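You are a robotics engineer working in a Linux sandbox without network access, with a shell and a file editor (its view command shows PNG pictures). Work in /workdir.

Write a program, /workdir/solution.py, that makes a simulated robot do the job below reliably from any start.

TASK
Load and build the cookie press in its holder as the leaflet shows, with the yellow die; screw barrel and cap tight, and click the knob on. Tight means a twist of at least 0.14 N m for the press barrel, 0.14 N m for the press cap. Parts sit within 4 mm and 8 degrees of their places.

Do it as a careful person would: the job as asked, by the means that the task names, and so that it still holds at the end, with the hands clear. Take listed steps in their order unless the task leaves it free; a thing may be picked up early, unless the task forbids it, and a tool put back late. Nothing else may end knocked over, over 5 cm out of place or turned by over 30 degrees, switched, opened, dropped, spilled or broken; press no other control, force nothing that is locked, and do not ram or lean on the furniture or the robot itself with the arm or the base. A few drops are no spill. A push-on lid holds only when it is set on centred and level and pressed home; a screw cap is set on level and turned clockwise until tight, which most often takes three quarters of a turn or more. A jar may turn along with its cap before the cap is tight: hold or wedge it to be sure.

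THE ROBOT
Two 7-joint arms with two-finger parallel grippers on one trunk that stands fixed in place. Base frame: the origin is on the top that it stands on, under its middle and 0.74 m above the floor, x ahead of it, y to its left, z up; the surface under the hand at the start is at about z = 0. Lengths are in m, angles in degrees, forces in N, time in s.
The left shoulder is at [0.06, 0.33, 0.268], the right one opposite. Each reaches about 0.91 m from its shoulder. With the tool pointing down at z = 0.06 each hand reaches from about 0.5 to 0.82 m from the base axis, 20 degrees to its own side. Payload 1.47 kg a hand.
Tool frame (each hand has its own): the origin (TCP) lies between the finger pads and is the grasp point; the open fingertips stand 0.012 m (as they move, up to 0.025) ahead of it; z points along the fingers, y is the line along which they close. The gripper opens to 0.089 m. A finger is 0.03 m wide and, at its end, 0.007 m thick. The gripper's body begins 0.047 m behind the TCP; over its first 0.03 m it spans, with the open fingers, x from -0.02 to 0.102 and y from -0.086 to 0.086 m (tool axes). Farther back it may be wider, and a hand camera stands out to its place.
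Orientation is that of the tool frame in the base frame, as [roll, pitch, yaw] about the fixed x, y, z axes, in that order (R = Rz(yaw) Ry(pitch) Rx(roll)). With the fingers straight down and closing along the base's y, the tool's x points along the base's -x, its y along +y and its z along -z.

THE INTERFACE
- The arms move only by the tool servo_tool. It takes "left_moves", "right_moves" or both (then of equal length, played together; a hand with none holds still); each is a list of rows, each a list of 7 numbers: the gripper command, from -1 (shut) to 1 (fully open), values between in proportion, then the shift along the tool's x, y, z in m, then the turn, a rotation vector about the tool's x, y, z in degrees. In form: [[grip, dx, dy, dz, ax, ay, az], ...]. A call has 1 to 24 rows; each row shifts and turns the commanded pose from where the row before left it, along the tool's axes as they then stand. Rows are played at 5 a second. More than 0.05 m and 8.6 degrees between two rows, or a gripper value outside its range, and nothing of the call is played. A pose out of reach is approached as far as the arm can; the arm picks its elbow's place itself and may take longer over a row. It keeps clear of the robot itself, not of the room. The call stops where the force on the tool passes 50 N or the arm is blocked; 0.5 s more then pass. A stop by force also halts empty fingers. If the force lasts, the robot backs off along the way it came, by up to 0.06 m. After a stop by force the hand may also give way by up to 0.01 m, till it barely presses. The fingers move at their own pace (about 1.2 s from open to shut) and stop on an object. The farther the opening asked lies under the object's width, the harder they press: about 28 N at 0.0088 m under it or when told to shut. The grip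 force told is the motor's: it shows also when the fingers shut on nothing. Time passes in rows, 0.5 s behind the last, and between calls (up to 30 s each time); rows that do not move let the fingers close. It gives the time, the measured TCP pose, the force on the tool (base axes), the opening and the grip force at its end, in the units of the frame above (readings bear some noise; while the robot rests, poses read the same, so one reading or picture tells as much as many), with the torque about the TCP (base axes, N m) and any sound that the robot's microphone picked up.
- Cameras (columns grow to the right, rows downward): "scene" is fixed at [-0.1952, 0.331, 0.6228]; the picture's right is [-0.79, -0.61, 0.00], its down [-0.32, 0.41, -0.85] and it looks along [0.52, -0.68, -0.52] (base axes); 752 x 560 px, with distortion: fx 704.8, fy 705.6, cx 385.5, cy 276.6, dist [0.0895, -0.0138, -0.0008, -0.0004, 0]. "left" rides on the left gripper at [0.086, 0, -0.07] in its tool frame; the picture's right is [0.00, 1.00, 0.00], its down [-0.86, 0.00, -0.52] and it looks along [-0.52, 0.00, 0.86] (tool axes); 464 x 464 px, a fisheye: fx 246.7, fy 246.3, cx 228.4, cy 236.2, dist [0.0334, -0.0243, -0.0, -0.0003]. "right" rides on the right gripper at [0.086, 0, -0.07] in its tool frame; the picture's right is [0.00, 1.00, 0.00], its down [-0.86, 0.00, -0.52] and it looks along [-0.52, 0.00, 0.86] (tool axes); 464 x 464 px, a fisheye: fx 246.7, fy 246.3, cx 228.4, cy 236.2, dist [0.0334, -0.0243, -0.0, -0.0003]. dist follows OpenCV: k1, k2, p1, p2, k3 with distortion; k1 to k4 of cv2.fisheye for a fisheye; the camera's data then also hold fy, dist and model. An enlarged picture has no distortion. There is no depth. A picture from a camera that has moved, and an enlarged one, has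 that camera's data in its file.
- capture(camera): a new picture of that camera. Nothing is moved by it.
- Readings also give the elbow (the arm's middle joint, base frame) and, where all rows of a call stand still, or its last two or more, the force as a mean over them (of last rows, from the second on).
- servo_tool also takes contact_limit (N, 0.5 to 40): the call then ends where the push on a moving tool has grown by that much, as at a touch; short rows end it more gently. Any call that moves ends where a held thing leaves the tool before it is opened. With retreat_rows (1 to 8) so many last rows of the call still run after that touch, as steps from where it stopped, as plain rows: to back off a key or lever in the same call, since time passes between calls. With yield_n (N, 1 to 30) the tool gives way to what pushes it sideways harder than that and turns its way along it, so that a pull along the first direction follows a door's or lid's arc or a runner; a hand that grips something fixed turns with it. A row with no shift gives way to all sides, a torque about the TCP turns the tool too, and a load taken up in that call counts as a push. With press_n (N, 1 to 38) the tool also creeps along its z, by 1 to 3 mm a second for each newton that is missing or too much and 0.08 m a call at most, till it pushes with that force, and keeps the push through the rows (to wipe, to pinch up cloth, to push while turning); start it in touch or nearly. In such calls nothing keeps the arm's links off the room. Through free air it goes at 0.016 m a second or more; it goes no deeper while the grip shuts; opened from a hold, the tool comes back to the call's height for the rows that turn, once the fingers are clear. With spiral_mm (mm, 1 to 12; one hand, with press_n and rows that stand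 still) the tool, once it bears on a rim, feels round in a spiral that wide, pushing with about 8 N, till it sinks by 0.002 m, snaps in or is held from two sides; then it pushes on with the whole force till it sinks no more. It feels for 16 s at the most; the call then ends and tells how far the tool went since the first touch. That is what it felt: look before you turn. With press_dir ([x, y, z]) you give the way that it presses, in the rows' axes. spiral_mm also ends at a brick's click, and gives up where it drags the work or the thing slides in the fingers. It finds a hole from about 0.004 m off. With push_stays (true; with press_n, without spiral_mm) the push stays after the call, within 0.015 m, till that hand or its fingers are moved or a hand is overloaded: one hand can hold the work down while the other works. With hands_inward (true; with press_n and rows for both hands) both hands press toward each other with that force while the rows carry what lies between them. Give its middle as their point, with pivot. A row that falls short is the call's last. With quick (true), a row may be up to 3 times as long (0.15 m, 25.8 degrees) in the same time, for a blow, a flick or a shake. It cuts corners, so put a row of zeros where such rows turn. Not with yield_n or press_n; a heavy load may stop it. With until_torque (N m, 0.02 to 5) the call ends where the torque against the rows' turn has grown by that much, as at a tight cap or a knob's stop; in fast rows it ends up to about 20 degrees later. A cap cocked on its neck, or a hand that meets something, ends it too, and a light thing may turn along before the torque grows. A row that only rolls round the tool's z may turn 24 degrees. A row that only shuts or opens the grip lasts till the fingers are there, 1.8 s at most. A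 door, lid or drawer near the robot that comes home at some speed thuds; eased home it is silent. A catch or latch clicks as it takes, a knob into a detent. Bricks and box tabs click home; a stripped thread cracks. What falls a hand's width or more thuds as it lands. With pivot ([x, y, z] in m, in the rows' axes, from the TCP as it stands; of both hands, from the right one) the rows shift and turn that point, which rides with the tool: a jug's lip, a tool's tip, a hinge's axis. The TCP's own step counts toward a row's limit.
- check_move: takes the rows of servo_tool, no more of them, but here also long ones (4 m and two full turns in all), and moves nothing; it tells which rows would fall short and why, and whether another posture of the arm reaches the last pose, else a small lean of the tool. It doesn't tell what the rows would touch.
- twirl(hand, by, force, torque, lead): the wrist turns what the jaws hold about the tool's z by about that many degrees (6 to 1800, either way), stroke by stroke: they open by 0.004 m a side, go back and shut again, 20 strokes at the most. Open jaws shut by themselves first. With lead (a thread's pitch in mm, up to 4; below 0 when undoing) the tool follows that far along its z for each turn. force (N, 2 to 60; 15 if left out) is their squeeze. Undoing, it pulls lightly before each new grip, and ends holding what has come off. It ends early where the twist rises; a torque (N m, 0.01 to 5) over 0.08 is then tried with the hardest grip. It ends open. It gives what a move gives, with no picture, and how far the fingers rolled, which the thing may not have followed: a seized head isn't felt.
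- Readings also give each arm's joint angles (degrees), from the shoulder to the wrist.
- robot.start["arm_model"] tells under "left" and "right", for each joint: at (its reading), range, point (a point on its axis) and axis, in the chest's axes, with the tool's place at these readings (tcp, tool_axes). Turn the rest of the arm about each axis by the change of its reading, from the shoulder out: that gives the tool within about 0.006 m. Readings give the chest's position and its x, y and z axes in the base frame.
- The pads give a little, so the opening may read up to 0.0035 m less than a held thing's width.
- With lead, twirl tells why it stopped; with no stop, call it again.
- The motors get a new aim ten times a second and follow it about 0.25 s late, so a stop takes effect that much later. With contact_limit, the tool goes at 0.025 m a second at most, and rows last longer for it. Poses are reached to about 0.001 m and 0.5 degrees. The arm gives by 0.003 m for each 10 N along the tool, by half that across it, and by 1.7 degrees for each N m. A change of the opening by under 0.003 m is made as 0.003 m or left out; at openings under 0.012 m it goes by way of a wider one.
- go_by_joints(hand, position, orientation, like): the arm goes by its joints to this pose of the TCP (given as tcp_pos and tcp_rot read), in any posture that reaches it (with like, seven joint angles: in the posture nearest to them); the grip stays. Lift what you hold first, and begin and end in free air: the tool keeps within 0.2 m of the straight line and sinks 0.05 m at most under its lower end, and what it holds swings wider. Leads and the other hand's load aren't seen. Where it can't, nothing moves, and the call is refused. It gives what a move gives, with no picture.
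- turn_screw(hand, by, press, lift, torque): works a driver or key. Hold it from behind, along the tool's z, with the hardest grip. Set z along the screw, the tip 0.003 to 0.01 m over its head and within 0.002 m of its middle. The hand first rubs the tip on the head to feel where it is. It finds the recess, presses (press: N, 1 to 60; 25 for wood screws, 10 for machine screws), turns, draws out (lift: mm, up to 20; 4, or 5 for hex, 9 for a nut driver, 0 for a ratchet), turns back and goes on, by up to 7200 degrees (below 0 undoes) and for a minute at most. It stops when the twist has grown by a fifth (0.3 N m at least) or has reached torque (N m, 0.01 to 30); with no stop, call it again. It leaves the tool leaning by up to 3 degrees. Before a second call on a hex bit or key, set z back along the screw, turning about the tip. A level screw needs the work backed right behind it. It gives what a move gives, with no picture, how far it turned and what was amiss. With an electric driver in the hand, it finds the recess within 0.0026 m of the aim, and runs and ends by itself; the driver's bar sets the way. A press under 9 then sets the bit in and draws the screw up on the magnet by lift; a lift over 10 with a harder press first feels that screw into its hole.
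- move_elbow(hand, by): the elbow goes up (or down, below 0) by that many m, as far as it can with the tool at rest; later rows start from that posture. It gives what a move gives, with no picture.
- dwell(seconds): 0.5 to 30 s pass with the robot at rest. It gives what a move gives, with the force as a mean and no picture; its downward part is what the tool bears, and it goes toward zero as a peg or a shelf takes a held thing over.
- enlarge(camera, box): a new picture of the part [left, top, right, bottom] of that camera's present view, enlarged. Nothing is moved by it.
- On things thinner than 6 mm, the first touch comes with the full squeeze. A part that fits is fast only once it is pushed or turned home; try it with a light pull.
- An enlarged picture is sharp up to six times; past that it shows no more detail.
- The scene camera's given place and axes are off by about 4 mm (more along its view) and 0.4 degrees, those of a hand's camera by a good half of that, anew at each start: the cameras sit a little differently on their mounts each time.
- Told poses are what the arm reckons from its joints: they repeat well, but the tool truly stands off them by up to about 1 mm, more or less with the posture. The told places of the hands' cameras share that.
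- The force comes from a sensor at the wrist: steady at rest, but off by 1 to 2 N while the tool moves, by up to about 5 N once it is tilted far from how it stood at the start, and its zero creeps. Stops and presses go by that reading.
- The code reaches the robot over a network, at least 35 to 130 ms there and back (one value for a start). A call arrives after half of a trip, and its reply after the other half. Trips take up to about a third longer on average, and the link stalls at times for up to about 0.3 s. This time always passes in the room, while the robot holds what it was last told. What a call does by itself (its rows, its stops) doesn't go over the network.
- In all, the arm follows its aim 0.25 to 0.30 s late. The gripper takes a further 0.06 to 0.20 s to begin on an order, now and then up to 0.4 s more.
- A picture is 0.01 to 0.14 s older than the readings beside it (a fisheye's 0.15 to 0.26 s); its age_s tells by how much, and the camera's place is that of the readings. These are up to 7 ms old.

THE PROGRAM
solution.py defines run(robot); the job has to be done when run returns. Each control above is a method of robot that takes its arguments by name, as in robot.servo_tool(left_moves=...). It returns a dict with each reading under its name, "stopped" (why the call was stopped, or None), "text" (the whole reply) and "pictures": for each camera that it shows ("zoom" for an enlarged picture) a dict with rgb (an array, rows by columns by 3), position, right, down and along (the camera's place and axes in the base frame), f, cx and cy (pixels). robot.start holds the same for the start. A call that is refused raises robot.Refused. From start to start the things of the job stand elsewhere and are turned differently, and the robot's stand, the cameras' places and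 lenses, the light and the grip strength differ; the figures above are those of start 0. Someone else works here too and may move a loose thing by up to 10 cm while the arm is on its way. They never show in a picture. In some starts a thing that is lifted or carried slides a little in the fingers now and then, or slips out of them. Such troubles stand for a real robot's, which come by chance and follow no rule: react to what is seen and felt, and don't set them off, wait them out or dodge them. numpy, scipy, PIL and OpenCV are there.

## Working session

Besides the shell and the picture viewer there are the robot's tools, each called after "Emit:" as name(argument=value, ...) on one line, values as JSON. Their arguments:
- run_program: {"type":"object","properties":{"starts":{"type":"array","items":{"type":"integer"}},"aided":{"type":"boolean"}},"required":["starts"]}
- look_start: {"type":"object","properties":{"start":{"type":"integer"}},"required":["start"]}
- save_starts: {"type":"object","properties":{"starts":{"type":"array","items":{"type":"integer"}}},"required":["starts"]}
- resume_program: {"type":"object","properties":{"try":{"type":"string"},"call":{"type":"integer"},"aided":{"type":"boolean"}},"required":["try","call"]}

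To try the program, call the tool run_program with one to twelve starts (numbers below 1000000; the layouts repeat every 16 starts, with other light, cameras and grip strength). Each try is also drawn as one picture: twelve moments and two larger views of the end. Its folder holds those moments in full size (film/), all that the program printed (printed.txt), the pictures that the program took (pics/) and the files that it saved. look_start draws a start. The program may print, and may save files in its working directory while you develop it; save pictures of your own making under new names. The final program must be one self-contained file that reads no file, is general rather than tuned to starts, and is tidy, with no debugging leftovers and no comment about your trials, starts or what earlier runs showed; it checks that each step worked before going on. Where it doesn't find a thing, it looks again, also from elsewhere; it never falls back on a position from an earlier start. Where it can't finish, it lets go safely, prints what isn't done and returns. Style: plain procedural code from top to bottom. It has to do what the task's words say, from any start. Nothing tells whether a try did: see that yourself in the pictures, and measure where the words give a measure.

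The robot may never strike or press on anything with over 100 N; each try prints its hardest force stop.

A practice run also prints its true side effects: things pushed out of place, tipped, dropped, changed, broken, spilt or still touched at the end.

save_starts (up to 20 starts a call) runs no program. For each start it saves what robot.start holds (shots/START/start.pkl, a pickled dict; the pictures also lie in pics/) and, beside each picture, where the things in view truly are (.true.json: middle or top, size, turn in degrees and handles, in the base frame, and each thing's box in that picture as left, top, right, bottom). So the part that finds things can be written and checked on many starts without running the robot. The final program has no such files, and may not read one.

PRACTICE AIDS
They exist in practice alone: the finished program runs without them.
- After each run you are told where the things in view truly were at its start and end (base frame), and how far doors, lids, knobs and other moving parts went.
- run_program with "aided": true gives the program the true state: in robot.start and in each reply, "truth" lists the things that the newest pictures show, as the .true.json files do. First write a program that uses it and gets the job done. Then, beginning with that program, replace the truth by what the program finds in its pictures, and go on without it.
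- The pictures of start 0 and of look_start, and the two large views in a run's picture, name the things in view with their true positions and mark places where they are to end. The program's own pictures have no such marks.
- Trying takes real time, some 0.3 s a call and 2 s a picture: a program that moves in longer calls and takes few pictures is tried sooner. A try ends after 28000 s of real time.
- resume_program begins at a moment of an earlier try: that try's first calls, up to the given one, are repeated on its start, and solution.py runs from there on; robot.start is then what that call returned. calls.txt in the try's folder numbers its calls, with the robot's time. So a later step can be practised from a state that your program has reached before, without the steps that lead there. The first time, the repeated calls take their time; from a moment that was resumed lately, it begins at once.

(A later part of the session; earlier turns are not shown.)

```bash
cd /workdir; cat src/d_see.py src/e_fit.py
```

```text
# ---------------------------------------------------------------- pictures

def corrected(picture, offset):
    """A picture's camera data with the mounting error (shift, turn; in its own axes) taken out."""
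    axes = np.c_[picture["right"], picture["down"], picture["along"]]
    return dict(picture, eye=picture["position"] + axes @ offset[:3],
                axes=axes @ Rotation.from_rotvec(offset[3:]).as_matrix())


def project(view, points):
    """Pixels (column, row) of points in the base frame."""
    x, y, z = np.moveaxis((points - view["eye"]) @ view["axes"], -1, 0)
    if view.get("model") == "fisheye":
        radius = np.maximum(np.hypot(x, y), 1e-9)
        angle = np.arctan2(radius, z)
        bent = np.minimum(angle, 1.3) ** 2
        scale = angle * (1 + sum(k * bent ** (i + 1) for i, k in enumerate(view["dist"]))) / radius
    else:
        scale = 1 / np.maximum(z, 1e-3)
    return np.stack([view["cx"] + view["f"] * x * scale, view["cy"] + view.get("fy", view["f"]) * y * scale], -1)


def sample(image, pixels):
    pixels = np.clip(pixels, -9, 9999).astype(np.float32)
    return cv2.remap(image, pixels[..., 0], pixels[..., 1], cv2.INTER_LINEAR)


def sight_lines(view):
    """The lines of sight of every fourth pixel, in the base frame."""
    ticks = np.arange(1.5, len(view["rgb"]), 4)
    x, y = np.meshgrid((ticks - view["cx"]) / view["f"], (ticks - view["cy"]) / view["f"])
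    radius = np.hypot(x, y)
    depth = radius / np.tan(radius) if view.get("model") == "fisheye" else np.ones_like(x)
    return unit(np.stack([x, y, depth], -1)) @ view["axes"].T


def unhidden(view, balls):
    """1 where a picture's line of sight passes all the balls, 0 where it doesn't or is black."""
    rays = sight_lines(view)
    away = balls[:, :3] - view["eye"]
    distance = np.linalg.norm(away, axis=1)
    outside = distance > balls[:, 3] + 0.005
    hit = rays @ away[outside].T > np.sqrt(distance[outside] ** 2 - balls[outside, 3] ** 2)
    clear = ~ndimage.binary_dilation(hit.any(2) | (rays @ view["axes"][:, 2] < np.cos(1.04)))
    return cv2.resize(clear.astype(np.float32), view["rgb"].shape[1::-1], interpolation=cv2.INTER_NEAREST)


def hand_view(hand, picture):
    """A hand camera's picture with its true place, and a mask of what the robot and the press leave clear."""
    view = corrected(picture, S["offset"][hand])
    balls = [robot_balls(h, posture(h), opening(h)) + [0, 0, 0, 0.004] for h in HANDS] + [np.array(MAST)]
    return dict(view, hand=hand, clear=unhidden(view, np.concatenate(balls)))


def wide_view(hand):
    return hand_view(hand, call("capture", camera=hand)["pictures"][hand])


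def close_view(hand, point, radius):
    """An enlarged picture of the ball round a point, or None where the camera doesn't see it."""
    p, R = tool_pose(hand)
    view = dict(S["lens"][hand], eye=p + R @ S["lens"][hand]["eye"], axes=R @ S["lens"][hand]["axes"])
    half = radius / np.linalg.norm(point - view["eye"]) * view["f"]
    middle = project(view, point)
    if np.linalg.norm(middle - [view["cx"], view["cy"]]) > 210:
        return None
    box = np.clip(np.r_[middle - half, middle + half], 0, len(view["rgb"])).astype(int).tolist()
    return hand_view(hand, call("enlarge", camera=hand, box=box)["pictures"]["zoom"])


def learn_lens(hand):
    """A hand camera's lens, with its place and axes in the tool frame."""
    p, R = tool_pose(hand)
    view = corrected(S["robot"].start["pictures"][hand], np.zeros(6))
    return dict(view, eye=R.T @ (view["eye"] - p), axes=R.T @ view["axes"])


def warmth(view):
    """Log of red over blue: low on the blue table, in light and in shade, and higher on every part."""
    levels = np.log(cv2.GaussianBlur(view["rgb"].astype(np.float32), (0, 0), 0.8) + 8)
    return levels[..., 0] - levels[..., 2]


# ---------------------------------------------------------------- the holder

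SCREWS = np.array([[x, y, 0.013] for x in (-0.0329, 0.0329) for y in (-0.0438, 0.0438)])


def find_screws(view, holder):
    """Pixels of the holder's screw heads near where they are expected: [(which screw, pixel)]."""
    tone, found = warmth(view), []
    ticks = np.arange(-0.011, 0.011, 0.0002)
    patch = np.stack(np.meshgrid(ticks, ticks, [0.0], indexing="ij"), -1)[:, :, 0]
    away = np.linalg.norm(patch, axis=2)
    head, collar = away < 0.0035, (away > 0.0045) & (away < 0.006)
    template = (collar / collar.sum() - head / head.sum()).astype(np.float32)[20:-20, 20:-20]
    for k, screw in enumerate(SCREWS @ turn(UP, holder[2]).T + [*holder[:2], 0]):
        score = cv2.filter2D(sample(tone, project(view, screw + patch)), -1, template) * (away < 0.007)
        centre = screw + patch[np.unravel_index(np.argmax(score), score.shape)]
        pixels = project(view, centre + patch)
        levels = sample(tone, pixels)
        wood = np.median(levels[collar])
        grey = (levels < wood - 0.5 * (wood - np.percentile(levels[head], 80))) & (away < 0.0055)
        inside = pixels[collar].min() > 0 and pixels[collar].max() < len(tone)
        if inside and score.max() > 0.4 and 0.85 < grey.sum() * 0.0002 ** 2 / (np.pi * 0.004 ** 2) < 1.12:
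            found.append((k, project(view, centre + patch[grey].mean(0))))
    return found


def fit_holder(views, holder, offset=None):
    """The holder's (x, y, yaw) from its screws; with offset, also that mounting error of the camera."""
    seen = [(view, find_screws(view, holder)) for view in views]
    if sum(len(screws) for _, screws in seen) < (2 if offset is None else 8):
        return None

    def misfit(x):
        screws = SCREWS @ turn(UP, x[2]).T + [*x[:2], 0]
        errors = [] if offset is None else [x[3:6] * 60, x[6:] * 30]
        for view, found in seen:
            view = view if offset is None else corrected(view, x[3:])
            errors += [(project(view, screws[k]) - pixel) * np.linalg.norm(screws[k] - view["eye"]) / view["f"] * 1000
                       for k, pixel in found]
        return np.concatenate(errors)

    guess = np.r_[holder, [] if offset is None else offset]
    fit = least_squares(misfit, guess, x_scale=np.r_[0.001, 0.001, 1, np.full(len(guess) - 3, 0.001)],
                        loss="soft_l1", f_scale=0.2)
    debug('holder fit', [len(s) for _, s in seen], np.round(fit.x * np.r_[1000, 1000, 1, np.full(len(guess) - 3, 1000)], 2), 'rms', np.std(fit.fun).round(3))  # DEBUG
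    return fit.x if np.median(np.abs(fit.fun)) < 0.5 else None


# ---------------------------------------------------------------- fitting a part's outline

def solid(profile):
    """Points of a round body, from its (radius, height) profile."""
    around = turn(UP, np.arange(0, 360, 6.0))[:, :, 0]
    return np.concatenate([radius * around + height * UP for radius, height in profile])


def hexagon(apothem, corner, heights):
    """Points of a six-sided prism with cut corners; its flats face along y."""
    half = np.sqrt(corner ** 2 - apothem ** 2)
    return np.array([R @ [side * half, apothem, z] for R in turn(UP, np.arange(0, 360, 60.0))
                     for side in (-1, 1) for z in heights])


# Each part's convex body, standing on the origin.
BODY = {
    "holder": np.array([[x, y, z] for x in (-0.041, 0.041) for y in (-0.051, 0.051) for z in (0, 0.012)]),
    "ring": hexagon(0.027, 0.0301, (0.0005, 0.022)),
    "die": solid([(0.0195, 0), (0.0203, 0.0008), (0.0203, 0.007), (0.0193, 0.008)]),
    "barrel": solid([(0.0215, 0), (0.0222, 0.003), (0.0222, 0.085), (0.0215, 0.088)]),
    "cocoa": solid([(0.0158, 0), (0.0175, 0.002), (0.0175, 0.026), (0.0158, 0.028)]),
    "vanilla": solid([(0.0158, 0), (0.0175, 0.002), (0.0175, 0.026), (0.0158, 0.028)]),
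    "piston": solid([(0.017, 0), (0.0186, 0.0015), (0.0186, 0.008), (0.017, 0.0095)]),
    "cap": solid([(0.026, 0), (0.0272, 0.001), (0.0272, 0.0148), (0.026, 0.016)]),
    "knob": solid([(0.0113, 0), (0.0156, 0.012), (0.0156, 0.021), (0.0148, 0.024)]),
}
ROD = solid([(0.005, 0.0095), (0.005, 0.068), (0.0033, 0.07)])
# The rims (radius, height) of the holes that can be seen through.
BORE = {"ring": [(0.0165, 0.003), (0.0225, 0.022)], "barrel": [(0.0195, 0), (0.0195, 0.088)]}
# The circles (radius, height) on the end faces that tell a part's top from its bottom.
FACES = {"ring": [(0.016, 0), (0.0248, 0.022)], "cap": [(0.0228, 0), (0.0055, 0.016)], "knob": [(0.006, 0), (0.0148, 0.024)]}
LYING_TILT = {"piston": 102.7}


def convex_outline(view, points, count):
    """Points spread along a convex body's outline in a picture, with their pixels and outward normals."""
    pixels = project(view, points)
    ring = cv2.convexHull(pixels.astype(np.float32), returnPoints=False)[:, 0]
    ring = np.r_[ring, ring[0]]
    edges = np.diff(pixels[ring], axis=0)
    length = np.r_[0, np.cumsum(np.linalg.norm(edges, axis=1))]
    at = (np.arange(count) + 0.5) / count * length[-1]
    k = np.searchsorted(length, at) - 1
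    depth = (points[ring] - view["eye"]) @ view["axes"][:, 2]
    share = (at - length[k]) / (length[k + 1] - length[k])
    share = (share * depth[k] / (share * depth[k] + (1 - share) * depth[k + 1]))[:, None]
    spots = points[ring[k]] * (1 - share) + points[ring[k + 1]] * share
    return spots, project(view, spots), unit(edges[k])[:, ::-1] * [1, -1]


def outline(view, bodies):
    """The outline of a thing that is made of convex bodies: points, pixels and outward normals."""
    spots, pixels, normals = (np.concatenate(column) for column in zip(*(convex_outline(view, body, 120 // len(bodies)) for body in bodies)))
    return spots, pixels, normals


def edge_tensor(view):
    """The products (xx, xy, yy) of a picture's colour gradients; hue counts more than shading."""
    levels = cv2.GaussianBlur(np.log(view["rgb"].astype(np.float32) + 12), (0, 0), 1.6)
    levels = levels - 0.55 * levels.mean(2, keepdims=True)
    down, right = np.gradient(levels, axis=(0, 1))
    tensor = np.stack([np.sum(a * b, 2) for a, b in ((right, right), (right, down), (down, down))], -1)
    return tensor / np.median(tensor[..., 0] + tensor[..., 2])


def edge_strength(view, pixels, normals):
    """How strong the edges are that run across the normals at these pixels, in units of the grain."""
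    if "edges" not in view:
        view["edges"] = edge_tensor(view)
    xx, xy, yy = np.moveaxis(sample(view["edges"], pixels), -1, 0)
    across = np.maximum(xx * normals[..., 0] ** 2 + 2 * xy * normals[..., 0] * normals[..., 1] + yy * normals[..., 1] ** 2, 0)
    return np.maximum(np.sqrt(across) - 1.5 * np.sqrt(np.maximum(xx + yy - across, 0)), 0)


def fit_outline(view, bodies, pose, shifts, turns=(), reach=0.008):
    """Shifts and turns a thing along the given directions until its outline lies on edges of the picture.

    A coarse search over all places within reach comes first. Returns the pose and the share of the
    outline in view that meets an edge.
    """
    p, R = pose
    middle = (bodies[0].min(0) + bodies[0].max(0)) / 2
    count = len(shifts) + len(turns)
    support = 0.0
    for span, searching in ((reach, True), (0.003, True), (0.001, False), (0.0007, False)):
        spots, pixels, normals = outline(view, [body @ R.T + p for body in bodies])
        centre = p + R @ middle
        scale = np.linalg.norm(project(view, centre + 0.001 * view["axes"][:, 0]) - project(view, centre)) / 0.001
        seen = sample(view["clear"], pixels[None])[0] > 0.9
        if seen.sum() < 20:
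            return pose, 0.0
        spots, pixels, normals = spots[seen], pixels[seen], normals[seen]
        motions = [np.broadcast_to(d, spots.shape) for d in shifts] + [np.cross(a, spots - centre) / 0.03 for a in turns]
        flow = np.stack([project(view, spots + 1e-4 * m) - pixels for m in motions]) / 1e-4
        if searching:
            tries = np.stack(np.meshgrid(*[np.linspace(-span, span, 21)] * count), -1).reshape(-1, count)
            strength = edge_strength(view, pixels + np.tensordot(tries, flow, 1), normals)
            change = tries[np.argmax(np.mean(strength / (strength + 3), 1) - 4 * np.linalg.norm(tries, axis=1))]
        else:
            steps = np.arange(-int(span * scale) - 1, int(span * scale) + 1.1, 0.25)
            strength = edge_strength(view, pixels[:, None] + normals[:, None] * steps[:, None], normals[:, None])
            best = np.argmax(strength, axis=1)
            miss, peak = steps[best] / scale, strength.max(1) * (best > 0) * (best < len(steps) - 1)
            J = np.sum(flow * normals, 2).T / scale
            change = np.zeros(count)
            for width in (0.001, 0.0005, 0.0004, 0.0003):
                weight = peak / (peak + 3) / (1 + ((miss - J @ change) / width) ** 2) ** 2
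                change = np.linalg.solve((J.T * weight) @ J + 0.1 * np.eye(count), (J.T * weight) @ miss)
            support = np.mean((np.abs(miss - J @ change) < max(0.0005, 1 / scale)) & (peak > 2.5))
        spin = sum((c / 0.03 * np.asarray(a) for c, a in zip(change[len(shifts):], turns)), np.zeros(3))
        R = Rotation.from_rotvec(spin).as_matrix() @ R
        p = centre + change[:len(shifts)] @ np.array(shifts) - R @ middle
    return (p, R), support
```

```bash
cd /workdir; cat src/f_find.py
```

```text
# ---------------------------------------------------------------- finding things by colour and shape

COLOUR = {"holder": "wood", "ring": "red", "die": "yellow", "barrel": "hazy", "cocoa": "brown",
          "vanilla": "cream", "piston": "light", "cap": "red", "knob": "dark"}
# Each colour's range of vividness and of hue.
HUES = {"red": (0.22, 9, -13, 14), "brown": (0.13, 0.52, 15, 52), "cream": (0.13, 0.55, 60, 100), "yellow": (0.4, 9, 70, 100)}
CELL = 0.002
# The table as a map: a row for each x, a column for each y.
GRID = np.stack(np.meshgrid(np.arange(-0.08, 0.7, CELL), np.arange(-0.75, 0.5, CELL), [0.005], indexing="ij"), -1)[:, :, 0]


def log_colour(view):
    return np.log(cv2.GaussianBlur(view["rgb"].astype(np.float32), (0, 0), 0.7) + 8)


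def table_colour(views):
    """The commonest colour on the table in front of the robot, as one camera shows it."""
    ahead = GRID[100:240:4, 170:420:4]
    levels = [sample(log_colour(view), project(view, ahead))[sample(view["clear"], project(view, ahead)) > 0.5]
              for view in views]
    return np.median(np.concatenate(levels), axis=0)


def mark_colours(view):
    """Adds a mask for each colour; hues are taken against the blue table, which evens out casts."""
    levels = log_colour(view) - S["table"][view["hand"]]
    redder, yellower = levels[..., 0] - levels[..., 1], levels[..., 1] - levels[..., 2]
    bright = levels.mean(2)
    vivid = np.hypot(redder - 0.18, yellower - 0.14)
    hue = np.degrees(np.arctan2(yellower - 0.14, redder - 0.18))
    table = (np.hypot(redder, yellower) < 0.12) & (bright > -0.8)
    grey = (vivid < 0.115) & ~table
    # A single wall of the see-through barrel shows only against the table right round it.
    warm = redder + yellower
    bare = (table & (warm < 0.09)).astype(np.float32)
    around = cv2.blur(warm * bare, (81, 81)) / np.maximum(cv2.blur(bare, (81, 81)), 0.01)
    masks = {"table": table, "grey": grey, "hazy": grey | (table & (warm > around + 0.09)),
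             "light": grey * np.clip((bright + 0.75) / 0.45, 0, 1),
             "dark": (grey | ((vivid < 0.25) & (bright < -0.8))) * np.clip((0.05 - bright) / 0.3, 0, 1),
             "wood": (vivid > 0.13) & (hue > 19) & (hue < 66)}
    view.update({colour: mask.astype(np.float32) for colour, mask in masks.items()})
    for colour, (least, most, first, last) in HUES.items():
        mask = ndimage.binary_opening((vivid > least) & (vivid < most) & (hue > first) & (hue < last)).astype(np.float32)
        view[colour] = np.maximum(mask, 0.5 * cv2.dilate(mask, np.ones((3, 3))) * ~table)
    return view


def votes(views, colour):
    """For each cell of the map, the share of the views of it that show a colour; NaN where none sees it."""
    hits, looks = 0.0, 0.0
    for view in views:
        if "cells" not in view:
            view["cells"] = project(view, GRID).astype(np.float32)
        clear = sample(view["clear"], view["cells"])
        hits, looks = hits + clear * sample(view[colour], view["cells"]), looks + clear
    return np.where(looks > 0.5, hits / np.maximum(looks, 0.5), np.nan)


def find_room(views):
    """Finds the wall on the right and the two leaflets, by where the blue table ends."""
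    table = votes(views, "table")
    blue = ndimage.binary_opening(table > 0.5, iterations=4)
    first = [np.argmax(row) for row in blue[115:265] if row.any()]
    walls = [np.array([[0, 1, 0, GRID[0, int(np.median(first)), 1]]])]
    edge = np.nan_to_num(ndimage.shift(table, (3, 0), order=0) - ndimage.shift(table, (-3, 0), order=0))
    edge = ndimage.uniform_filter1d(edge, 4, axis=0) - 0.3 * np.isfinite(table)
    rows, columns = np.meshgrid(np.arange(200, 350), np.arange(edge.shape[1]), indexing="ij")
    yaws, width = np.arange(-12.0, 13), int(LEAFLET_WIDTH / CELL)
    slants = rows - np.tan(np.radians(yaws))[:, None, None] * (columns - 300)
    scores = np.array([ndimage.uniform_filter1d(ndimage.map_coordinates(edge, [slant, columns], order=1),
                                                width, axis=1, mode="constant") for slant in slants])
    best = scores.max(axis=(0, 1))
    pairs = np.triu(best[:, None] + best + 1, width + 10)
    leaflets = []
    for j in np.unravel_index(np.argmax(pairs), pairs.shape):
        k, i = np.unravel_index(np.argmax(scores[..., j]), scores.shape[:2])
        middle = np.array([GRID[0, 0, 0] + slants[k, i, j] * CELL, GRID[0, j, 1], 0])
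        if best[j] > 0.1:
            leaflets.append(wedge(middle, turn(UP, yaws[k])[:, 0], LEAFLET_WIDTH + 0.01))
            walls.append(np.array([[-1, 0, 0, -middle[0] - 0.19]]))
    S["walls"], S["leaflets"] = walls, leaflets
    cells = GRID.reshape(-1, 1, 3)
    free = gap_to_room(cells, np.zeros(1)) > 0.004
    for planes in leaflets:
        free &= (cells[:, 0] @ planes[:, :3].T - planes[:, 3] - [0, 0, 0.08, 0.08, 0]).max(1) > 0
    for foot, radius in [(S["arm"][hand]["foot"], 0.068) for hand in HANDS] + [(np.zeros(3), 0.058)]:
        free &= np.linalg.norm(cells[:, 0] - foot, axis=1) > radius
    S["worktop"] = free.reshape(table.shape) & (GRID[..., 0] > -0.04)


def keep_to_worktop(view):
    """Masks the part of a picture that has anything but the worktop behind it."""
    rays = sight_lines(view)
    ground = view["eye"] - rays * view["eye"][2] / np.minimum(rays[..., 2:], -0.01)
    cells = ((ground - GRID[0, 0]) / CELL)[..., 1::-1]
    behind = sample(S["worktop"].astype(np.float32), cells)
    lines = np.linspace(ground, view["eye"], 12, axis=2).reshape(-1, 12, 3)
    behind *= gap_to_room(lines, np.zeros(12)).reshape(behind.shape) > 0.004
    view["clear"] = view["clear"] * (cv2.resize(behind, view["rgb"].shape[1::-1]) > 0.9)
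    return view


def resting_attitudes(name):
    """The ways a thing can lie on the table, as its axes; the upright ones come first."""
    turns = {"holder": np.arange(-90.0, 90, 6), "ring": np.arange(0.0, 60, 12)}.get(name, np.zeros(1))
    attitudes = list(turn(UP, turns))
    if name in ("ring", "cap", "knob"):
        attitudes += list(turn(UP, turns) @ turn([1, 0, 0], 180.0))
    if name not in ("holder", "die"):
        around = np.arange(0.0, 360 if name in ("ring", "cap", "knob", "piston") else 180, 15)
        attitudes += list(turn(UP, around) @ turn([1, 0, 0], LYING_TILT.get(name, 90.0)))
    return attitudes


def pieces(name):
    return [BODY[name], ROD] if name == "piston" else [BODY[name]]


def on_table(name, middle, R):
    """The pose of a thing with these axes that lies on the table with its middle over a place."""
    points = np.concatenate(pieces(name))
    centre = R @ (points.min(0) + points.max(0)) / 2
    return np.r_[middle[:2] - centre[:2], -(points @ R[2]).min()], R


def middle_of(name, pose):
    points = np.concatenate(pieces(name))
    return pose[0] + pose[1] @ (points.min(0) + points.max(0)) / 2


def turned_over(name, pose):
    """A thing in the same place, end for end."""
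    return pose[0] + pose[1][:, 2] * BODY[name][:, 2].max(), pose[1] * [1, -1, -1]


def overlap(view, name, pose):
    """How well a thing's silhouette covers its colour in a view, and the shift that would centre it."""
    p, R = pose
    hulls = [project(view, points @ R.T + p) for points in pieces(name)]
    low, high = hulls[0].min(0), hulls[0].max(0)
    pad = int(0.2 * (high - low).min()) + 2
    corner = np.floor(low).astype(int) - pad
    size = np.ceil(high).astype(int) + pad - corner
    if np.any(size > 900) or np.any(high < 0) or np.any(low > len(view["rgb"])):
        return None

    def filled(pixels):
        polygon = cv2.convexHull(np.round((pixels - corner) * 8).astype(np.int32))
        return cv2.fillConvexPoly(np.zeros(size[::-1], np.uint8), polygon, 255, cv2.LINE_AA, 3) / 255.0

    def cut(image):
        return cv2.warpAffine(image, np.c_[np.eye(2), -corner], tuple(size.tolist()), flags=cv2.INTER_NEAREST)

    shape, clear = filled(hulls[0]), cut(view["clear"])
    if np.sum(shape * clear) < 0.6 * shape.sum():
        return None
    colour = cut(view[COLOUR[name]]) * clear * cv2.dilate(shape, np.ones((2 * pad - 1, 2 * pad - 1)))
    if name in BORE:
        shape = shape - np.min([filled(project(view, solid([rim]) @ R.T + p)) for rim in BORE[name]], axis=0)
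    shape = np.maximum(shape, 0) * clear
    if colour.sum() < 0.1 * shape.sum():
        return 0.0, np.zeros(2)
    miss = np.subtract(ndimage.center_of_mass(colour), ndimage.center_of_mass(shape))[::-1]
    middle = middle_of(name, pose)
    slope = (project(view, middle + 0.001 * np.eye(3)[:2]) - project(view, middle)).T / 0.001
    score, shift = np.minimum(shape, colour).sum() / np.maximum(shape, colour).sum(), np.linalg.solve(slope, miss)
    if name == "die":
        star, face = (sample(view["rgb"], project(view, middle + np.r_[shift, 0] + solid([(radius, 0.004)]))[None]).mean()
                      for radius in (0.004, 0.016))
        score *= np.clip(3.5 * (1 - star / face), 0.5, 1)
    return score, shift


def match(views, name, pose):
    """Slides a thing over the table onto its colour; returns the overlap and the pose."""
    score = 0.0
    for _ in range(4):
        found = [result for result in (overlap(view, name, pose) for view in views) if result]
        weights = np.array([result[0] for result in found]) ** 2
        if weights.sum() < 0.01:
            return 0.0, pose
        score = np.mean([result[0] for result in found]) * min(1, (len(found) + 1) / len(views))
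        pose = pose[0] + np.r_[weights @ [result[1] for result in found] / weights.sum(), 0], pose[1]
    return score, pose


def is_there(views, name, pose):
    """Whether a thing is still in this pose, or at least not seen to be gone."""
    found = [result for result in (overlap(view, name, pose) for view in views) if result]
    good = [shift for score, shift in found if score > 0.4]
    return not found or (len(good) >= len(found) / 2 and np.linalg.norm(np.median(good, axis=0)) < 0.006)


def candidates(name, views):
    """For each patch of a thing's colour on the map, the pose that explains it best: [(overlap, pose)]."""
    share = np.nan_to_num(votes(views, COLOUR[name]))
    patches = ndimage.binary_fill_holes(ndimage.binary_closing(share > 0.4, iterations=2))
    labels, count = ndimage.label(ndimage.binary_opening(patches, iterations=1))
    size = np.ptp(BODY[name], axis=0)
    standing = 0.0 if name == "barrel" else 0.12
    found = []
    for label in range(1, count + 1):
        cells = GRID[labels == label]
        if not 0.25 * size[0] * size.min() < len(cells) * CELL ** 2 < 5 * size[0] * size.max():
            continue
        middle = np.average(cells, axis=0, weights=share[labels == label] ** 3 + 0.01)
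        steep = sorted((view for view in views if sample(view["clear"], project(view, middle[None, None]))[0, 0] > 0.5),
                       key=lambda view: np.linalg.norm(view["eye"] - middle))
        tries = [match(steep[:2], name, on_table(name, middle, R)) for R in resting_attitudes(name)]
        tries.sort(key=lambda t: t[0] + standing * (t[1][1][2, 2] > 0.9), reverse=True)
        tries = [match(steep[:5], name, pose) for _, pose in tries[:2]]
        found.append(max(tries, key=lambda t: t[0] + standing * (t[1][1][2, 2] > 0.9)))
    return found


def by_outline(views, name, pose):
    """A thing's pose with its place taken from its outline in the nearest views."""
    near = sorted(views, key=lambda view: np.linalg.norm(view["eye"] - pose[0]))[:5]
    fits = [fit_outline(view, pieces(name), pose, np.eye(3)[:2]) for view in near]
    return np.median([fit[0] for fit, support in fits if support > 0.5] or [pose[0]], axis=0), pose[1]


def find_things(names, views):
    """The poses of those named things that the views show; no two of them claim the same patch."""
    ranked = []
    for name in names:
        for score, pose in candidates(name, views):
            foreign = gap_to_posts(middle_of(name, pose)[None, None], np.zeros(1), S["foreign"])[0] < 0
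            ranked.append((score - 0.2 * foreign, name, pose))
    ranked.sort(key=lambda t: -t[0])
    poses = {}
    for score, name, pose in ranked:
        taken = any(np.linalg.norm((middle_of(n, poses[n]) - middle_of(name, pose))[:2]) < 0.028 for n in poses)
        if score > 0.45 and name not in poses and not taken:
            # The dark knob's colour runs into its shadow.
            poses[name] = by_outline(views, name, pose) if name == "knob" else pose
    S['ranked'] = ranked  # DEBUG
    return poses
```

```bash
cd /workdir; cat src/g_plan.py
```

```text
# ---------------------------------------------------------------- what stands on the table

# The parts in the leaflet's order. For each: its width in the jaws, the opening to ask for, the stretch of
# its axis that the pads may cover, and how high up on it the fingertips are when it is taken for fitting.
GRIP = {"ring": (0.054, 0.0, (0.003, 0.021), 0.0115), "die": (0.0408, 0.0, (0.001, 0.007), 0.003),
        "barrel": (0.0452, 0.0, (0.034, 0.054), 0.055), "cocoa": (0.034, 0.032, (0.003, 0.025), 0.017),
        "vanilla": (0.034, 0.032, (0.003, 0.025), 0.017), "piston": (0.010, 0.0, (0.035, 0.06), 0.05),
        "cap": (0.054, 0.0, (0.002, 0.015), 0.002), "knob": (0.0315, 0.0, (0.010, 0.020), 0.005)}
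# The height of each part's underside in the finished press.
SEAT = {"ring": 0.012, "die": 0.016, "barrel": 0.025, "cocoa": 0.024, "vanilla": 0.052, "piston": 0.080,
        "cap": 0.103, "knob": 0.141}
HOVER = 0.105
JAW_PLAY = 0.016
DRAG = 0.04


def part_balls(name, pose):
    """A part as balls along its axis."""
    balls = []
    for points in pieces(name):
        radius, low, high = np.linalg.norm(points[:, :2], axis=1).max(), points[:, 2].min(), points[:, 2].max()
        count = int((high - low) / 0.02) + 1
        step = (high - low) / count
        balls += [(*(pose[0] + pose[1][:, 2] * z), np.hypot(radius, step / 2)) for z in low + step * (np.arange(count) + 0.5)]
    return np.array(balls)


def part_posts(name, pose):
    """A part as upright cylinders (x, y, radius, height)."""
    if abs(pose[1][2, 2]) > 0.9:
        return [(*pose[0][:2], np.linalg.norm(points[:, :2], axis=1).max(), (points @ pose[1][2]).max() + pose[0][2])
                for points in pieces(name)]
    return [(x, y, radius, z + radius) for x, y, z, radius in part_balls(name, pose)]


def seated(name, hand="right"):
    """A part's pose in the finished press, as a hand reckons it."""
    x, y, yaw = S["holder"][hand]
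    return np.array([x, y, SEAT[name]]), turn(UP, yaw + 30)


def press_posts():
    """The holder and what has been built in it."""
    x, y, yaw = S["holder"]["right"]
    plate = [(*([x, y] + turn(UP, yaw)[:2, :2] @ [a, b]), 0.03, 0.014) for a in (-0.02, 0.02) for b in (-0.03, 0.03)]
    return plate + [(x, y, 0.04, 0.021)] + [post for name in S["built"] for post in part_posts(name, seated(name))]


def loose_posts(without=None):
    return S["clutter"] + [post for name, pose in S["things"].items() if name != without for post in part_posts(name, pose)]


def all_posts(without=None):
    return (press_posts() if S["holder"] else []) + loose_posts(without)


def find_clutter(views):
    """Covers with posts whatever else stands on the worktop."""
    known = gap_to_posts(GRID.reshape(-1, 1, 3), np.zeros(1), all_posts()).reshape(GRID.shape[:2]) < 0.012
    other = ndimage.binary_opening((votes(views, "table") + votes(views, "dark") < 0.4) & ~known, iterations=2)
    depth = ndimage.distance_transform_edt(ndimage.binary_fill_holes(other)) * CELL
    posts = []
    while depth.max() > 0.005:
        cell = np.unravel_index(np.argmax(depth), depth.shape)
        posts.append((*GRID[cell][:2], depth[cell] + 0.003, 0.032))
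        depth[np.linalg.norm(GRID - GRID[cell], axis=2) < depth[cell] + 0.005] = 0
    return posts


# ---------------------------------------------------------------- planning

def resting_arm(hand):
    """The other arm as it will stand while this hand works."""
    return S["helper"] if S["helper"] is not None else berth(OTHER[hand], PARKED[OTHER[hand]])


def ways_down(hand, p, R, width, posts, rises=(0, 0.05, HOVER), swivels=SWIVELS):
    """The ways to tool poses from straight above, best first: [(merit, index of the pose, posture on top)]."""
    p = np.broadcast_to(p, (len(R), 3))
    index, q = postures(hand, p + rises[0] * UP, R, swivels)
    room = np.full(len(q), 0.012)
    for rise in rises:
        if not len(q):
            return []
        q, sound = inverse(hand, p[index] + rise * UP, R[index], q)
        room = np.minimum(room, clearance(hand, q, hand_balls(width), posts, resting_arm(hand)))
        sound &= room > 0
        index, q, room = index[sound], q[sound], room[sound]
    merit = room - 4e-5 * np.abs(q[:, 2]) - 4e-6 * np.abs(q - posture(hand)).sum(1)
    shunned = np.reshape(S["shunned"][hand], (-1, 7))
    return [(merit[k], index[k], q[k]) for k in np.argsort(-merit) if np.all(np.abs(shunned - q[k]).max(1) > 12)]


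def heading(vector):
    return np.degrees(np.arctan2(vector[1], vector[0]))


def is_upright(pose):
    return pose[1][2, 2] > 0.9


def grasp_yaws(name, pose):
    """The tool's yaws at which the jaws close squarely on a part."""
    if abs(pose[1][2, 2]) < 0.9:
        return heading(pose[1][:, 2]) + np.array([0.0, 180.0])
    return heading(pose[1][:, 0]) + np.arange(0.0, 360, 60 if name == "ring" else 15)


def grasp_point(name, pose, R, tilt, lowest, bite):
    """How deep the pads can cover a part, up to bite, and the TCP's place for it. The fingertips keep above
    the height lowest, also when the part is set down again after a tilt about the jaws' line."""
    width, _, stretch, _ = GRIP[name]
    tip, middle = tip_reach(width), np.mean(stretch)
    axis = (np.linspace(*stretch, 7)[:, None] - middle) * (R.T @ pose[1][:, 2])
    shifts = np.stack(np.meshgrid(np.arange(-0.012, 0.0125, 0.002), [0.0], np.arange(-0.03, -0.005, 0.0005)), -1).reshape(-1, 3)
    on_pad = axis - shifts[:, None]
    depth = np.minimum(0.015 - np.abs(on_pad[..., 0]), tip - on_pad[..., 2])
    cover = np.clip(depth, 0, bite).mean(1) - 0.01 * np.linalg.norm(shifts - [0, 0, 2 * bite - tip], axis=1)
    for swing in (np.eye(3), turn(-R[:, 1], tilt)):
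        origin, axes = on_table(name, pose[0], swing @ pose[1])
        up = (swing @ R)[2]
        cover[origin[2] + middle * axes[2, 2] + shifts @ up + tip * up[2] - 0.015 * abs(up[0]) < lowest] = -1
    return cover.max(), pose[0] + middle * pose[1][:, 2] + R @ shifts[np.argmax(cover)]


def plan_grasps(name, pose, grasps, hands, jaw_play=JAW_PLAY):
    """The ways to take a part by grasps (merit, p, R, tilt to come), best first."""
    plans = []
    width, posts = GRIP[name][0] + jaw_play, all_posts(without=name)
    for hand in hands if grasps else ():
        merits, p, R, tilts = (np.array(column) for column in zip(*grasps))
        ways = ways_down(hand, p, R, width, posts)
        rooms = clearance(hand, [way[2] for way in ways], hand_balls(FULL_OPENING), posts, resting_arm(hand)) if ways else []
        for (merit, k, q), room in zip(ways, rooms):
            plans.append({"merit": merit + merits[k] + 0.003 * (hand == S["active"]), "hand": hand, "q": q,
                          "width": width, "looking": FULL_OPENING if room > 0 else width, "tilt": tilts[k],
                          "hold": (R[k].T @ (pose[0] - p[k]), R[k].T @ pose[1])})
    return sorted(plans, key=lambda plan: -plan["merit"])


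def plan_fitting_grasps(name, pose, hands):
    """The ways to take an upright part from straight above, as it is held for fitting."""
    p = pose[0] + (GRIP[name][3] + tip_reach(GRIP[name][0])) * UP
    grasps = [(0.0, p, tool_axes(yaw), 0.0) for yaw in grasp_yaws(name, pose)]
    return plan_grasps(name, pose, grasps, hands) if is_upright(pose) else []


def plan_moving_grasps(name, pose, righting, cramped=False, lowest=0.002):
    """The ways to take a part so as to set it down elsewhere; when righting, a quarter turn nearer to upright.

    Where it is cramped, the jaws are barely open, take it with their very tips and may lie almost level.
    """
    grasps, most = [], 68 if cramped else 61
    for yaw in grasp_yaws(name, pose):
        slant = np.degrees(np.arctan2(pose[1][:, 2] @ turn(UP, yaw)[:, 0], pose[1][2, 2]))
        either_way = name in ("cocoa", "vanilla") or abs(slant) > 135
        for tilt in (0.0,) if not righting else (90.0, -90.0) if either_way else (-slant,):
            for lean in np.arange(-67.5, 61, 7.5):
                R = tool_axes(yaw, lean)
                cover, p = grasp_point(name, pose, R, tilt, lowest, 0.002 if cramped else 0.005)
                if max(abs(lean), abs(lean + tilt)) < most and cover > 0.0007:
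                    grasps.append((2 * cover - 2e-4 * max(abs(lean), abs(lean + tilt)), p, R, tilt))
    return plan_grasps(name, pose, grasps, HANDS, 0.007 if cramped else JAW_PLAY)


def free_spots(name):
    """Places with room round them, well away from the walls and the arms' feet, best first."""
    cells = GRID[::5, ::5][S["worktop"][::5, ::5]]
    points = cells[:, None]
    room = np.minimum(gap_to_posts(points, np.zeros(1), all_posts(without=name)), gap_to_room(points, np.zeros(1)) - 0.04)
    for foot in [S["arm"][hand]["foot"] for hand in HANDS] + [np.zeros(3)]:
        room = np.minimum(room, np.linalg.norm(cells - foot, axis=1) - 0.13)
    away = np.linalg.norm(cells[:, :2] - S["holder"]["right"][:2], axis=1)
    merit = np.where((room > 0.04) & (cells[:, 0] > 0.12), np.minimum(room, 0.07) - 0.05 * away, -1)
    spots = []
    while merit.max() > -1 and len(spots) < 14:
        spots.append(cells[np.argmax(merit)])
        merit[np.linalg.norm(cells - spots[-1], axis=1) < 0.045] = -1
    return spots


def settled(name, R):
    """The attitude in which a part that was set down with these axes comes to rest."""
    if abs(R[2, 2]) < 0.9:
        return turn(UP, heading(R[:, 2]) + 90) @ turn([1, 0, 0], LYING_TILT.get(name, 90.0))
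    upright = R[2, 2] > 0 or name in ("cocoa", "vanilla")
    return turn(UP, heading(R[:, 0])) @ turn([1, 0, 0], 0.0 if upright else 180.0)


def ways_to_set_down(hand, name, hold, lean, suits):
    """Yields ways to set a held part on a free spot with the tool at this lean: upright in a pose that
    suits, or else so that it can be righted from there."""
    R = np.array([tool_axes(yaw, lean) for yaw in np.arange(0.0, 360, 20)])
    for spot in free_spots(name):
        p = np.array([on_table(name, spot, axes @ hold[1])[0] for axes in R]) - R @ hold[0]
        ways = {k: q for _, k, q in reversed(ways_down(hand, p, R, GRIP[name][0] + JAW_PLAY, all_posts(without=name)))}
        for k in sorted(ways, key=lambda k: np.abs(ways[k] - posture(hand)) @ [1, 1, 1, 1, 1, 1, 0.4]):
            pose = on_table(name, spot, settled(name, R[k] @ hold[1]))
            if suits(pose) if is_upright(pose) else plan_moving_grasps(name, pose, True):
                yield {"q": ways[k], "p": p[k], "R": R[k], "pose": pose}
                break
            if is_upright(pose):
                break


def feet():
    return [(*foot[:2], 0.07, 0.3) for foot in [S["arm"][hand]["foot"] for hand in HANDS] + [np.zeros(3)]]


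def plan_drag(name):
    """A way to draw a part toward open table with the shut fingertips on its top: (hand, posture, p, R, shift)."""
    pose, posts = S["things"][name], all_posts(without=name)
    balls, body = part_balls(name, pose), BODY[name] @ pose[1].T + pose[0]
    shifts = DRAG * turn(UP, np.arange(0.0, 360, 15))[:, :, 0]
    room = sum(np.minimum(gap_to_posts(moved, balls[:, 3], posts + feet()), gap_to_room(moved, balls[:, 3])).clip(-1, 0.04)
               for moved in (balls[:, :3] + share * shifts[:, None] for share in (0.5, 1, 1.5)))
    shift = shifts[np.argmax(room - 0.1 * np.linalg.norm(body.mean(0) + shifts - seated(name)[0], axis=1))]
    leans = np.repeat([0.0, -20, 20, -40], 24)
    R = np.array([tool_axes(15.0 * k, lean) for k, lean in enumerate(leans)])
    tips = tip_reach(0.0) * R[:, :, 2] + 0.015 * np.sign(leans)[:, None] * R[:, :, 0]
    p = np.r_[body.mean(0)[:2], body[:, 2].max()] - tips
    plans = [(merit - 2e-4 * abs(leans[k]), hand, q, p[k], R[k], shift)
             for hand in HANDS for merit, k, q in ways_down(hand, p, R, 0.0, posts, (0, 0.04, 0.08))]
    return max(plans, key=lambda plan: plan[0])[1:] if plans else None


def lean_of(R):
    return np.degrees(np.arctan2(-R[2, 0], -R[2, 2]))


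def plan_staging(name, suits):
    """A grasp and a set-down that bring a part nearer to standing upright in a pose that suits.

    Where there is no room to right it, it is only moved, at need in a cramped grasp that keeps above its neighbours.
    """
    pose = S["things"][name]
    manners = [(True,), (False,), (False, True), (False, True, 0.017)]
    for manner in manners[1:] if is_upright(pose) else manners:
        tried = set()
        for plan in plan_moving_grasps(name, pose, *manner):
            lean = lean_of(pose[1] @ plan["hold"][1].T) + plan["tilt"]
            if (plan["hand"], round(lean)) not in tried:
                tried.add((plan["hand"], round(lean)))
                if any(ways_to_set_down(plan["hand"], name, plan["hold"], lean, suits)):
                    return dict(plan, lean=lean)
    return None
```

```bash
cd /workdir; cat src/h_hold.py
```

```text
# ---------------------------------------------------------------- looking round

# Where each hand takes its pictures of the table from, and at which yaws.
LOOKOUTS = {"right": ((0.30, -0.28, 0.32), (150, 90, 0, -90)), "left": ((0.27, -0.02, 0.32), (-170, -90, 0, 90))}
MOST_LOOKS = 16


def go(hand, q):
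    """Takes an arm, with what it holds, to a posture."""
    balls = hand_balls(opening(hand))
    if S["held"] and hand == S["active"]:
        balls = np.r_[balls, part_balls(*S["held"])]
    return travel(hand, q, balls, all_posts())


def park(hand):
    return np.abs(posture(hand) - PARKED[hand]).max() < 10 or go(hand, PARKED[hand])


def engage(hand):
    """Makes this hand the one that works, with the other out of its way."""
    S["active"] = hand
    return S["helper"] is not None or park(OTHER[hand])


def visit(hand, p, R, swivels=SWIVELS):
    """Takes the open hand to the best of some poses."""
    ways = ways_down(hand, p, R, FULL_OPENING, all_posts(), rises=(0,), swivels=swivels)
    return bool(ways) and go(hand, ways[0][2])


def look_round(hand, stray):
    """Pictures of the table by one hand, from places up to stray away from the usual one."""
    place, yaws = LOOKOUTS[hand]
    views = []
    if engage(hand):
        set_grip(hand, FULL_OPENING)
        for yaw in yaws:
            p = place + stray * S["random"].uniform(-1, 1, 3) * [1, 1, 0]
            if any(visit(hand, p, tool_axes(yaw + aside)[None]) for aside in (0.0, -25.0, 25.0)):
                views.append(wide_view(hand))
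    return views


def read_table(views):
    """Notes where the loose parts and the other things stand. Parts that are still in their places are left out of the search."""
    press = np.concatenate([np.zeros((0, 4))] + [part_balls(name, seated(name)) for name in S["built"]])
    for view in views:
        keep_to_worktop(mark_colours(view))
        view["clear"] *= unhidden(view, press)
    S["things"] = {name: pose for name, pose in S["things"].items() if is_there(views, name, pose)}
    for view in views:
        for name, (p, R) in S["things"].items():
            for body in pieces(name):
                cv2.fillConvexPoly(view["clear"], cv2.convexHull(project(view, body @ R.T + p).round().astype(np.int32)), 0)
    S["things"].update(find_things([name for name in GRIP if name not in S["built"] + list(S["things"])], views))
    S["clutter"] = []
    S["clutter"] = find_clutter(views)
    debug('things', ' '.join('%s %.0f %.0f %.0f;' % (n, *(middle_of(n, p)[:2] * 1000), p[1][2, 2]) for n, p in S['things'].items()))  # DEBUG


def locate(name):
    """Makes sure that a part's place is known, looking again from other places if it isn't."""
    for stray in (0.0, 0.05, 0.08):
        if name not in S["things"] and S["looks"] < MOST_LOOKS:
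            print("Looking for the", name)
            S["looks"] += 1
            read_table([view for hand in (S["active"], OTHER[S["active"]]) for view in look_round(hand, stray)])
    return name in S["things"]


def calibrate(hand, holder):
    """Measures the holder's place and the camera's mounting error together, from four sides."""
    p = np.r_[holder[:2], 0.125]
    R = np.array([tool_axes(yaw) for yaw in np.arange(0.0, 360, 15)])
    choices = {swivel: ways_down(hand, p, R, FULL_OPENING, all_posts(), (-0.07, 0.12, 0), [swivel]) for swivel in SWIVELS}
    swivel = max(SWIVELS, key=lambda s: len(choices[s]) - abs(s) / 10)
    ways = sorted((q for _, _, q in choices[swivel]), key=lambda q: q[6])
    if not (ways and engage(hand)):
        return False
    views = []
    for k in np.linspace(0, len(ways) - 1, 8).astype(int)[1::2]:
        if go(hand, ways[k]):
            views.append(close_view(hand, p * [1, 1, 0.1], 0.08))
    fit = np.r_[holder, S["offset"][hand]]
    for _ in range(2):
        fit = fit_holder([corrected(view, fit[3:]) for view in views if view], fit[:3], fit[3:])
        if fit is None:
            return False
    S["holder"][hand], S["offset"][hand], S["swivel"][hand] = fit[:3], fit[3:], swivel
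    return True


def survey(stray):
    """Finds the room, the holder and the parts, and calibrates both hands."""
    S["headroom"] = 0.27
    views = []
    for hand in HANDS:
        seen = look_round(hand, stray)
        if not seen:
            return False
        S["table"][hand] = table_colour(seen)
        views += [mark_colours(view) for view in seen]
        find_room(views)
    S["things"] = find_things(list(BODY), [keep_to_worktop(view) for view in views])
    if "holder" not in S["things"]:
        return False
    p, R = S["things"].pop("holder")
    S["holder"] = dict.fromkeys(HANDS, np.r_[p[:2], heading(R[:, 0])])
    S["worktop"] &= np.any(np.abs((GRID - p) @ R[:, :2]) > [0.043, 0.053], axis=2)
    S["headroom"] = 0.095
    if not all(calibrate(hand, S["holder"][hand]) for hand in (S["active"], OTHER[S["active"]])):
        return False
    views = [corrected(view, S["offset"][view["hand"]]) for view in views]
    S["things"] = {}
    read_table([{key: value for key, value in view.items() if key != "cells"} for view in views])
    if len(S["things"]) == len(GRIP):
        S["foreign"] = S["clutter"]
    return True


# ---------------------------------------------------------------- taking and setting down

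def look_closely(hand, name, pose, margin):
    return close_view(hand, middle_of(name, pose), np.linalg.norm(np.ptp(BODY[name], axis=0)) / 2 + margin)


def features(view, name, pose):
    """A part's convex pieces, and the circle on the end face that is turned toward the camera."""
    facing = unit(view["eye"] - middle_of(name, pose)) @ pose[1][:, 2]
    face = [solid([FACES[name][int(facing > 0)]])] if name in FACES and abs(facing) > 0.35 else []
    return pieces(name) + face


def exact_pose(view, name, score, pose):
    """Fits a part's outline from a rough pose with this overlap; returns the support and the pose."""
    if score < 0.25:
        return 0.0, pose
    turns = [UP] if name == "ring" or abs(pose[1][2, 2]) < 0.9 else []
    pose, support = fit_outline(view, features(view, name, pose), pose, np.eye(3)[:2], turns)
    debug('inspect', name, 'score %.2f support %.2f' % (score, support), np.round(middle_of(name, pose) * 1000, 1), 'up %.1f' % pose[1][2, 2])  # DEBUG
    return support, pose


def recognise(view, name, expected):
    """The pose that explains a close picture of a part best, with its support; the expected attitude is favoured."""
    support, pose = exact_pose(view, name, *match([view], name, expected))
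    fits = [(support + 0.05, pose)]
    if support < 0.8:
        tries = [match([view], name, on_table(name, middle_of(name, expected), R)) for R in resting_attitudes(name)]
        tries.sort(key=lambda t: -t[0])
        for up, count in ((1, 2), (-1, 2), (0, 4)):
            fits += [exact_pose(view, name, *t) for t in [t for t in tries if round(t[1][1][2, 2]) == up][:count]]
    return max(fits, key=lambda fit: fit[0])


def inspect(hand, name, expected):
    """A part's exact pose on the table, from a close look at where it should be; None if it isn't there."""
    view = look_closely(hand, name, expected, 0.04 if name == "piston" else 0.02)
    if view is None:
        return None
    support, pose = recognise(keep_to_worktop(mark_colours(view)), name, expected)
    draw(view, name, pose, 'inspect')  # DEBUG
    if name == "barrel" and pose[1][:, 2] @ expected[1][:, 2] < 0:
        pose = turned_over(name, pose)
    return pose if support > 0.45 else None


def holds(hand, name):
    """Whether the jaws are shut on something as wide as this part. The light grip on dough may take some readings to show."""
    for _ in range(8):
        if not -0.006 < opening(hand) - GRIP[name][0] < 0.008:
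            break
        if S["now"][hand + "_finger_force"] > 0.35:
            return True
        call("dwell", seconds=0.5)
    return False


def tool_for(pose, hold):
    """The tool's pose that gives a part, held in this way, this pose."""
    R = pose[1] @ hold[1].T
    return pose[0] - R @ hold[0], R


def held_pose(hand):
    p, R = tool_pose(hand)
    return p + R @ S["held"][1][0], R @ S["held"][1][1]


def rise(hand, height, pace=0.025):
    """Lifts the tool; it goes on where it was stopped only because something slipped."""
    p, R = tool_pose(hand)
    if move(hand, p + height * UP, R, pace=pace):
        move(hand, p + height * UP, R, pace=pace, contact_limit=10)


def let_go(hand, width, height=HOVER):
    S["held"] = None
    set_grip(hand, width)
    rise(hand, height)


def still_holds(hand):
    """Whether the part is still in the jaws; if it isn't, they open and it counts as lost."""
    if S["held"] and not holds(hand, S["held"][0]):
        print("The", S["held"][0], "has slipped out")
        S["held"] = None
        S["grip"][hand] = 0.0
    return S["held"] is not None


def pick(name, plan):
    """Takes a part off the table. If that fails, the part's place is corrected or forgotten."""
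    hand = plan["hand"]
    debug('pick', name, hand, 'lean %.0f' % lean_of(S["things"][name][1] @ plan["hold"][1].T), np.round(plan["q"]))  # DEBUG
    if not engage(hand):
        return False
    if opening(hand) > plan["looking"]:
        set_grip(hand, plan["looking"])
    if not go(hand, plan["q"]):
        return False
    set_grip(hand, plan["looking"])
    expected = S["things"].pop(name)
    pose = inspect(hand, name, expected)
    if pose is None:
        S["failed"].append(middle_of(name, expected))
        return False
    if name != "ring" and abs(pose[1][2, 2]) > 0.9 and pose[1][:, 2] @ expected[1][:, 2] > 0.9:
        pose = pose[0], expected[1]
    swing = Rotation.from_matrix(pose[1] @ expected[1].T).magnitude()
    if np.linalg.norm(middle_of(name, pose) - middle_of(name, expected)) > 0.005 or swing > 0.2:
        S["things"][name] = pose
        return False
    p, R = tool_for(pose, plan["hold"])
    set_grip(hand, plan["width"])
    align(hand, p + HOVER * UP, R)
    if not move(hand, p, R, pace=0.005, contact_limit=4) and align(hand, p, R):
        set_grip(hand, GRIP[name][1])
        state(hand, 'gripped')  # DEBUG
        if holds(hand, name):
            S["held"] = name, plan["hold"]
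            rise(hand, HOVER)
            return still_holds(hand)
        set_grip(hand, plan["width"])
    else:
        S["shunned"][hand].append(plan["q"])
        S["things"][name] = pose
    state(hand, 'missed')  # DEBUG
    print("Missed the", name)
    S["failed"].append(middle_of(name, pose))
    rise(hand, p[2] + HOVER - tool_pose(hand)[0][2])
    return False


def anywhere(pose):
    return True


def set_down(hand, lean, suits=anywhere):
    """Sets the held part on a free spot, with the tool at this lean; tells whether the hand is free."""
    name, hold = S["held"]
    plan = next((plan for plan in ways_to_set_down(hand, name, hold, lean, suits) if go(hand, plan["q"])), None)
    if plan and still_holds(hand):
        check_hold(hand)  # DEBUG
        move(hand, plan["p"] + 0.025 * UP, plan["R"])
        move(hand, plan["p"] - 0.008 * UP, plan["R"], pace=0.002, contact_limit=2)
        state(hand, 'set down %.1f' % ((tool_pose(hand)[0] - plan["p"])[2] * 1000))  # DEBUG
        if still_holds(hand):
            S["things"][name] = plan["pose"]
        let_go(hand, GRIP[name][0] + JAW_PLAY)
    return not still_holds(hand)


def drag(name):
    """Draws a part that can't be taken where it lies a little way into the open; its place is then forgotten."""
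    plan = plan_drag(name)
    if plan:
        print("Drawing the", name, "into the open")
        hand, q, p, R, shift = plan
        S["shunned"][hand].append(q)
        set_grip(hand, 0.0)
        if engage(hand) and go(hand, q):
            pose = inspect(hand, name, S["things"][name]) or S["things"][name]
            p = p + np.clip(middle_of(name, pose) - middle_of(name, S["things"][name]), -0.008, 0.008)
            if move(hand, p - 0.01 * UP, R, pace=0.004, contact_limit=2):
                state(hand, 'drag from %s %.1f' % (np.round(shift, 3), (tool_pose(hand)[0] - p)[2] * 1000))  # DEBUG
                play(hand, [np.r_[R.T @ shift / 10, 0, 0, 0]] * 10, press_n=3, press_dir=(-R[2]).tolist())
            state(hand, 'dragged %.1f' % ((tool_pose(hand)[0] - p)[2] * 1000))  # DEBUG
            rise(hand, 0.08)
    S["things"].pop(name)


def stage(name, suits):
    """Moves a part toward a pose that suits; where it is boxed in, a close neighbour is moved or the part is dragged."""
    balls = part_balls(name, S["things"][name])
    gaps = {part: gap_to_posts(balls[None, :, :3], balls[:, 3], part_posts(part, pose))[0] for part, pose in S["things"].items()}
    for part in sorted((part for part in gaps if gaps[part] < 0.025), key=lambda part: (part != name, gaps[part])):
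        wanted = suits if part == name else anywhere
        plan = plan_staging(part, wanted)
        if plan:
            if pick(part, plan) and not set_down(plan["hand"], plan["lean"], wanted):
                set_down(plan["hand"], plan["lean"] - plan["tilt"])
            return
    drag(name)


def make_ready(name, suits):
    """Brings a part to stand in a pose that suits."""
    for _ in range(8):
        if S["held"] or not locate(name):
            return False
        failed = np.linalg.norm(np.reshape(S["failed"], (-1, 3)) - middle_of(name, S["things"][name]), axis=1) < 0.015
        if failed.sum() >= 2:
            S["failed"] = []
            drag(name)
        elif suits(S["things"][name]):
            return True
        else:
            stage(name, suits)
    return False
```

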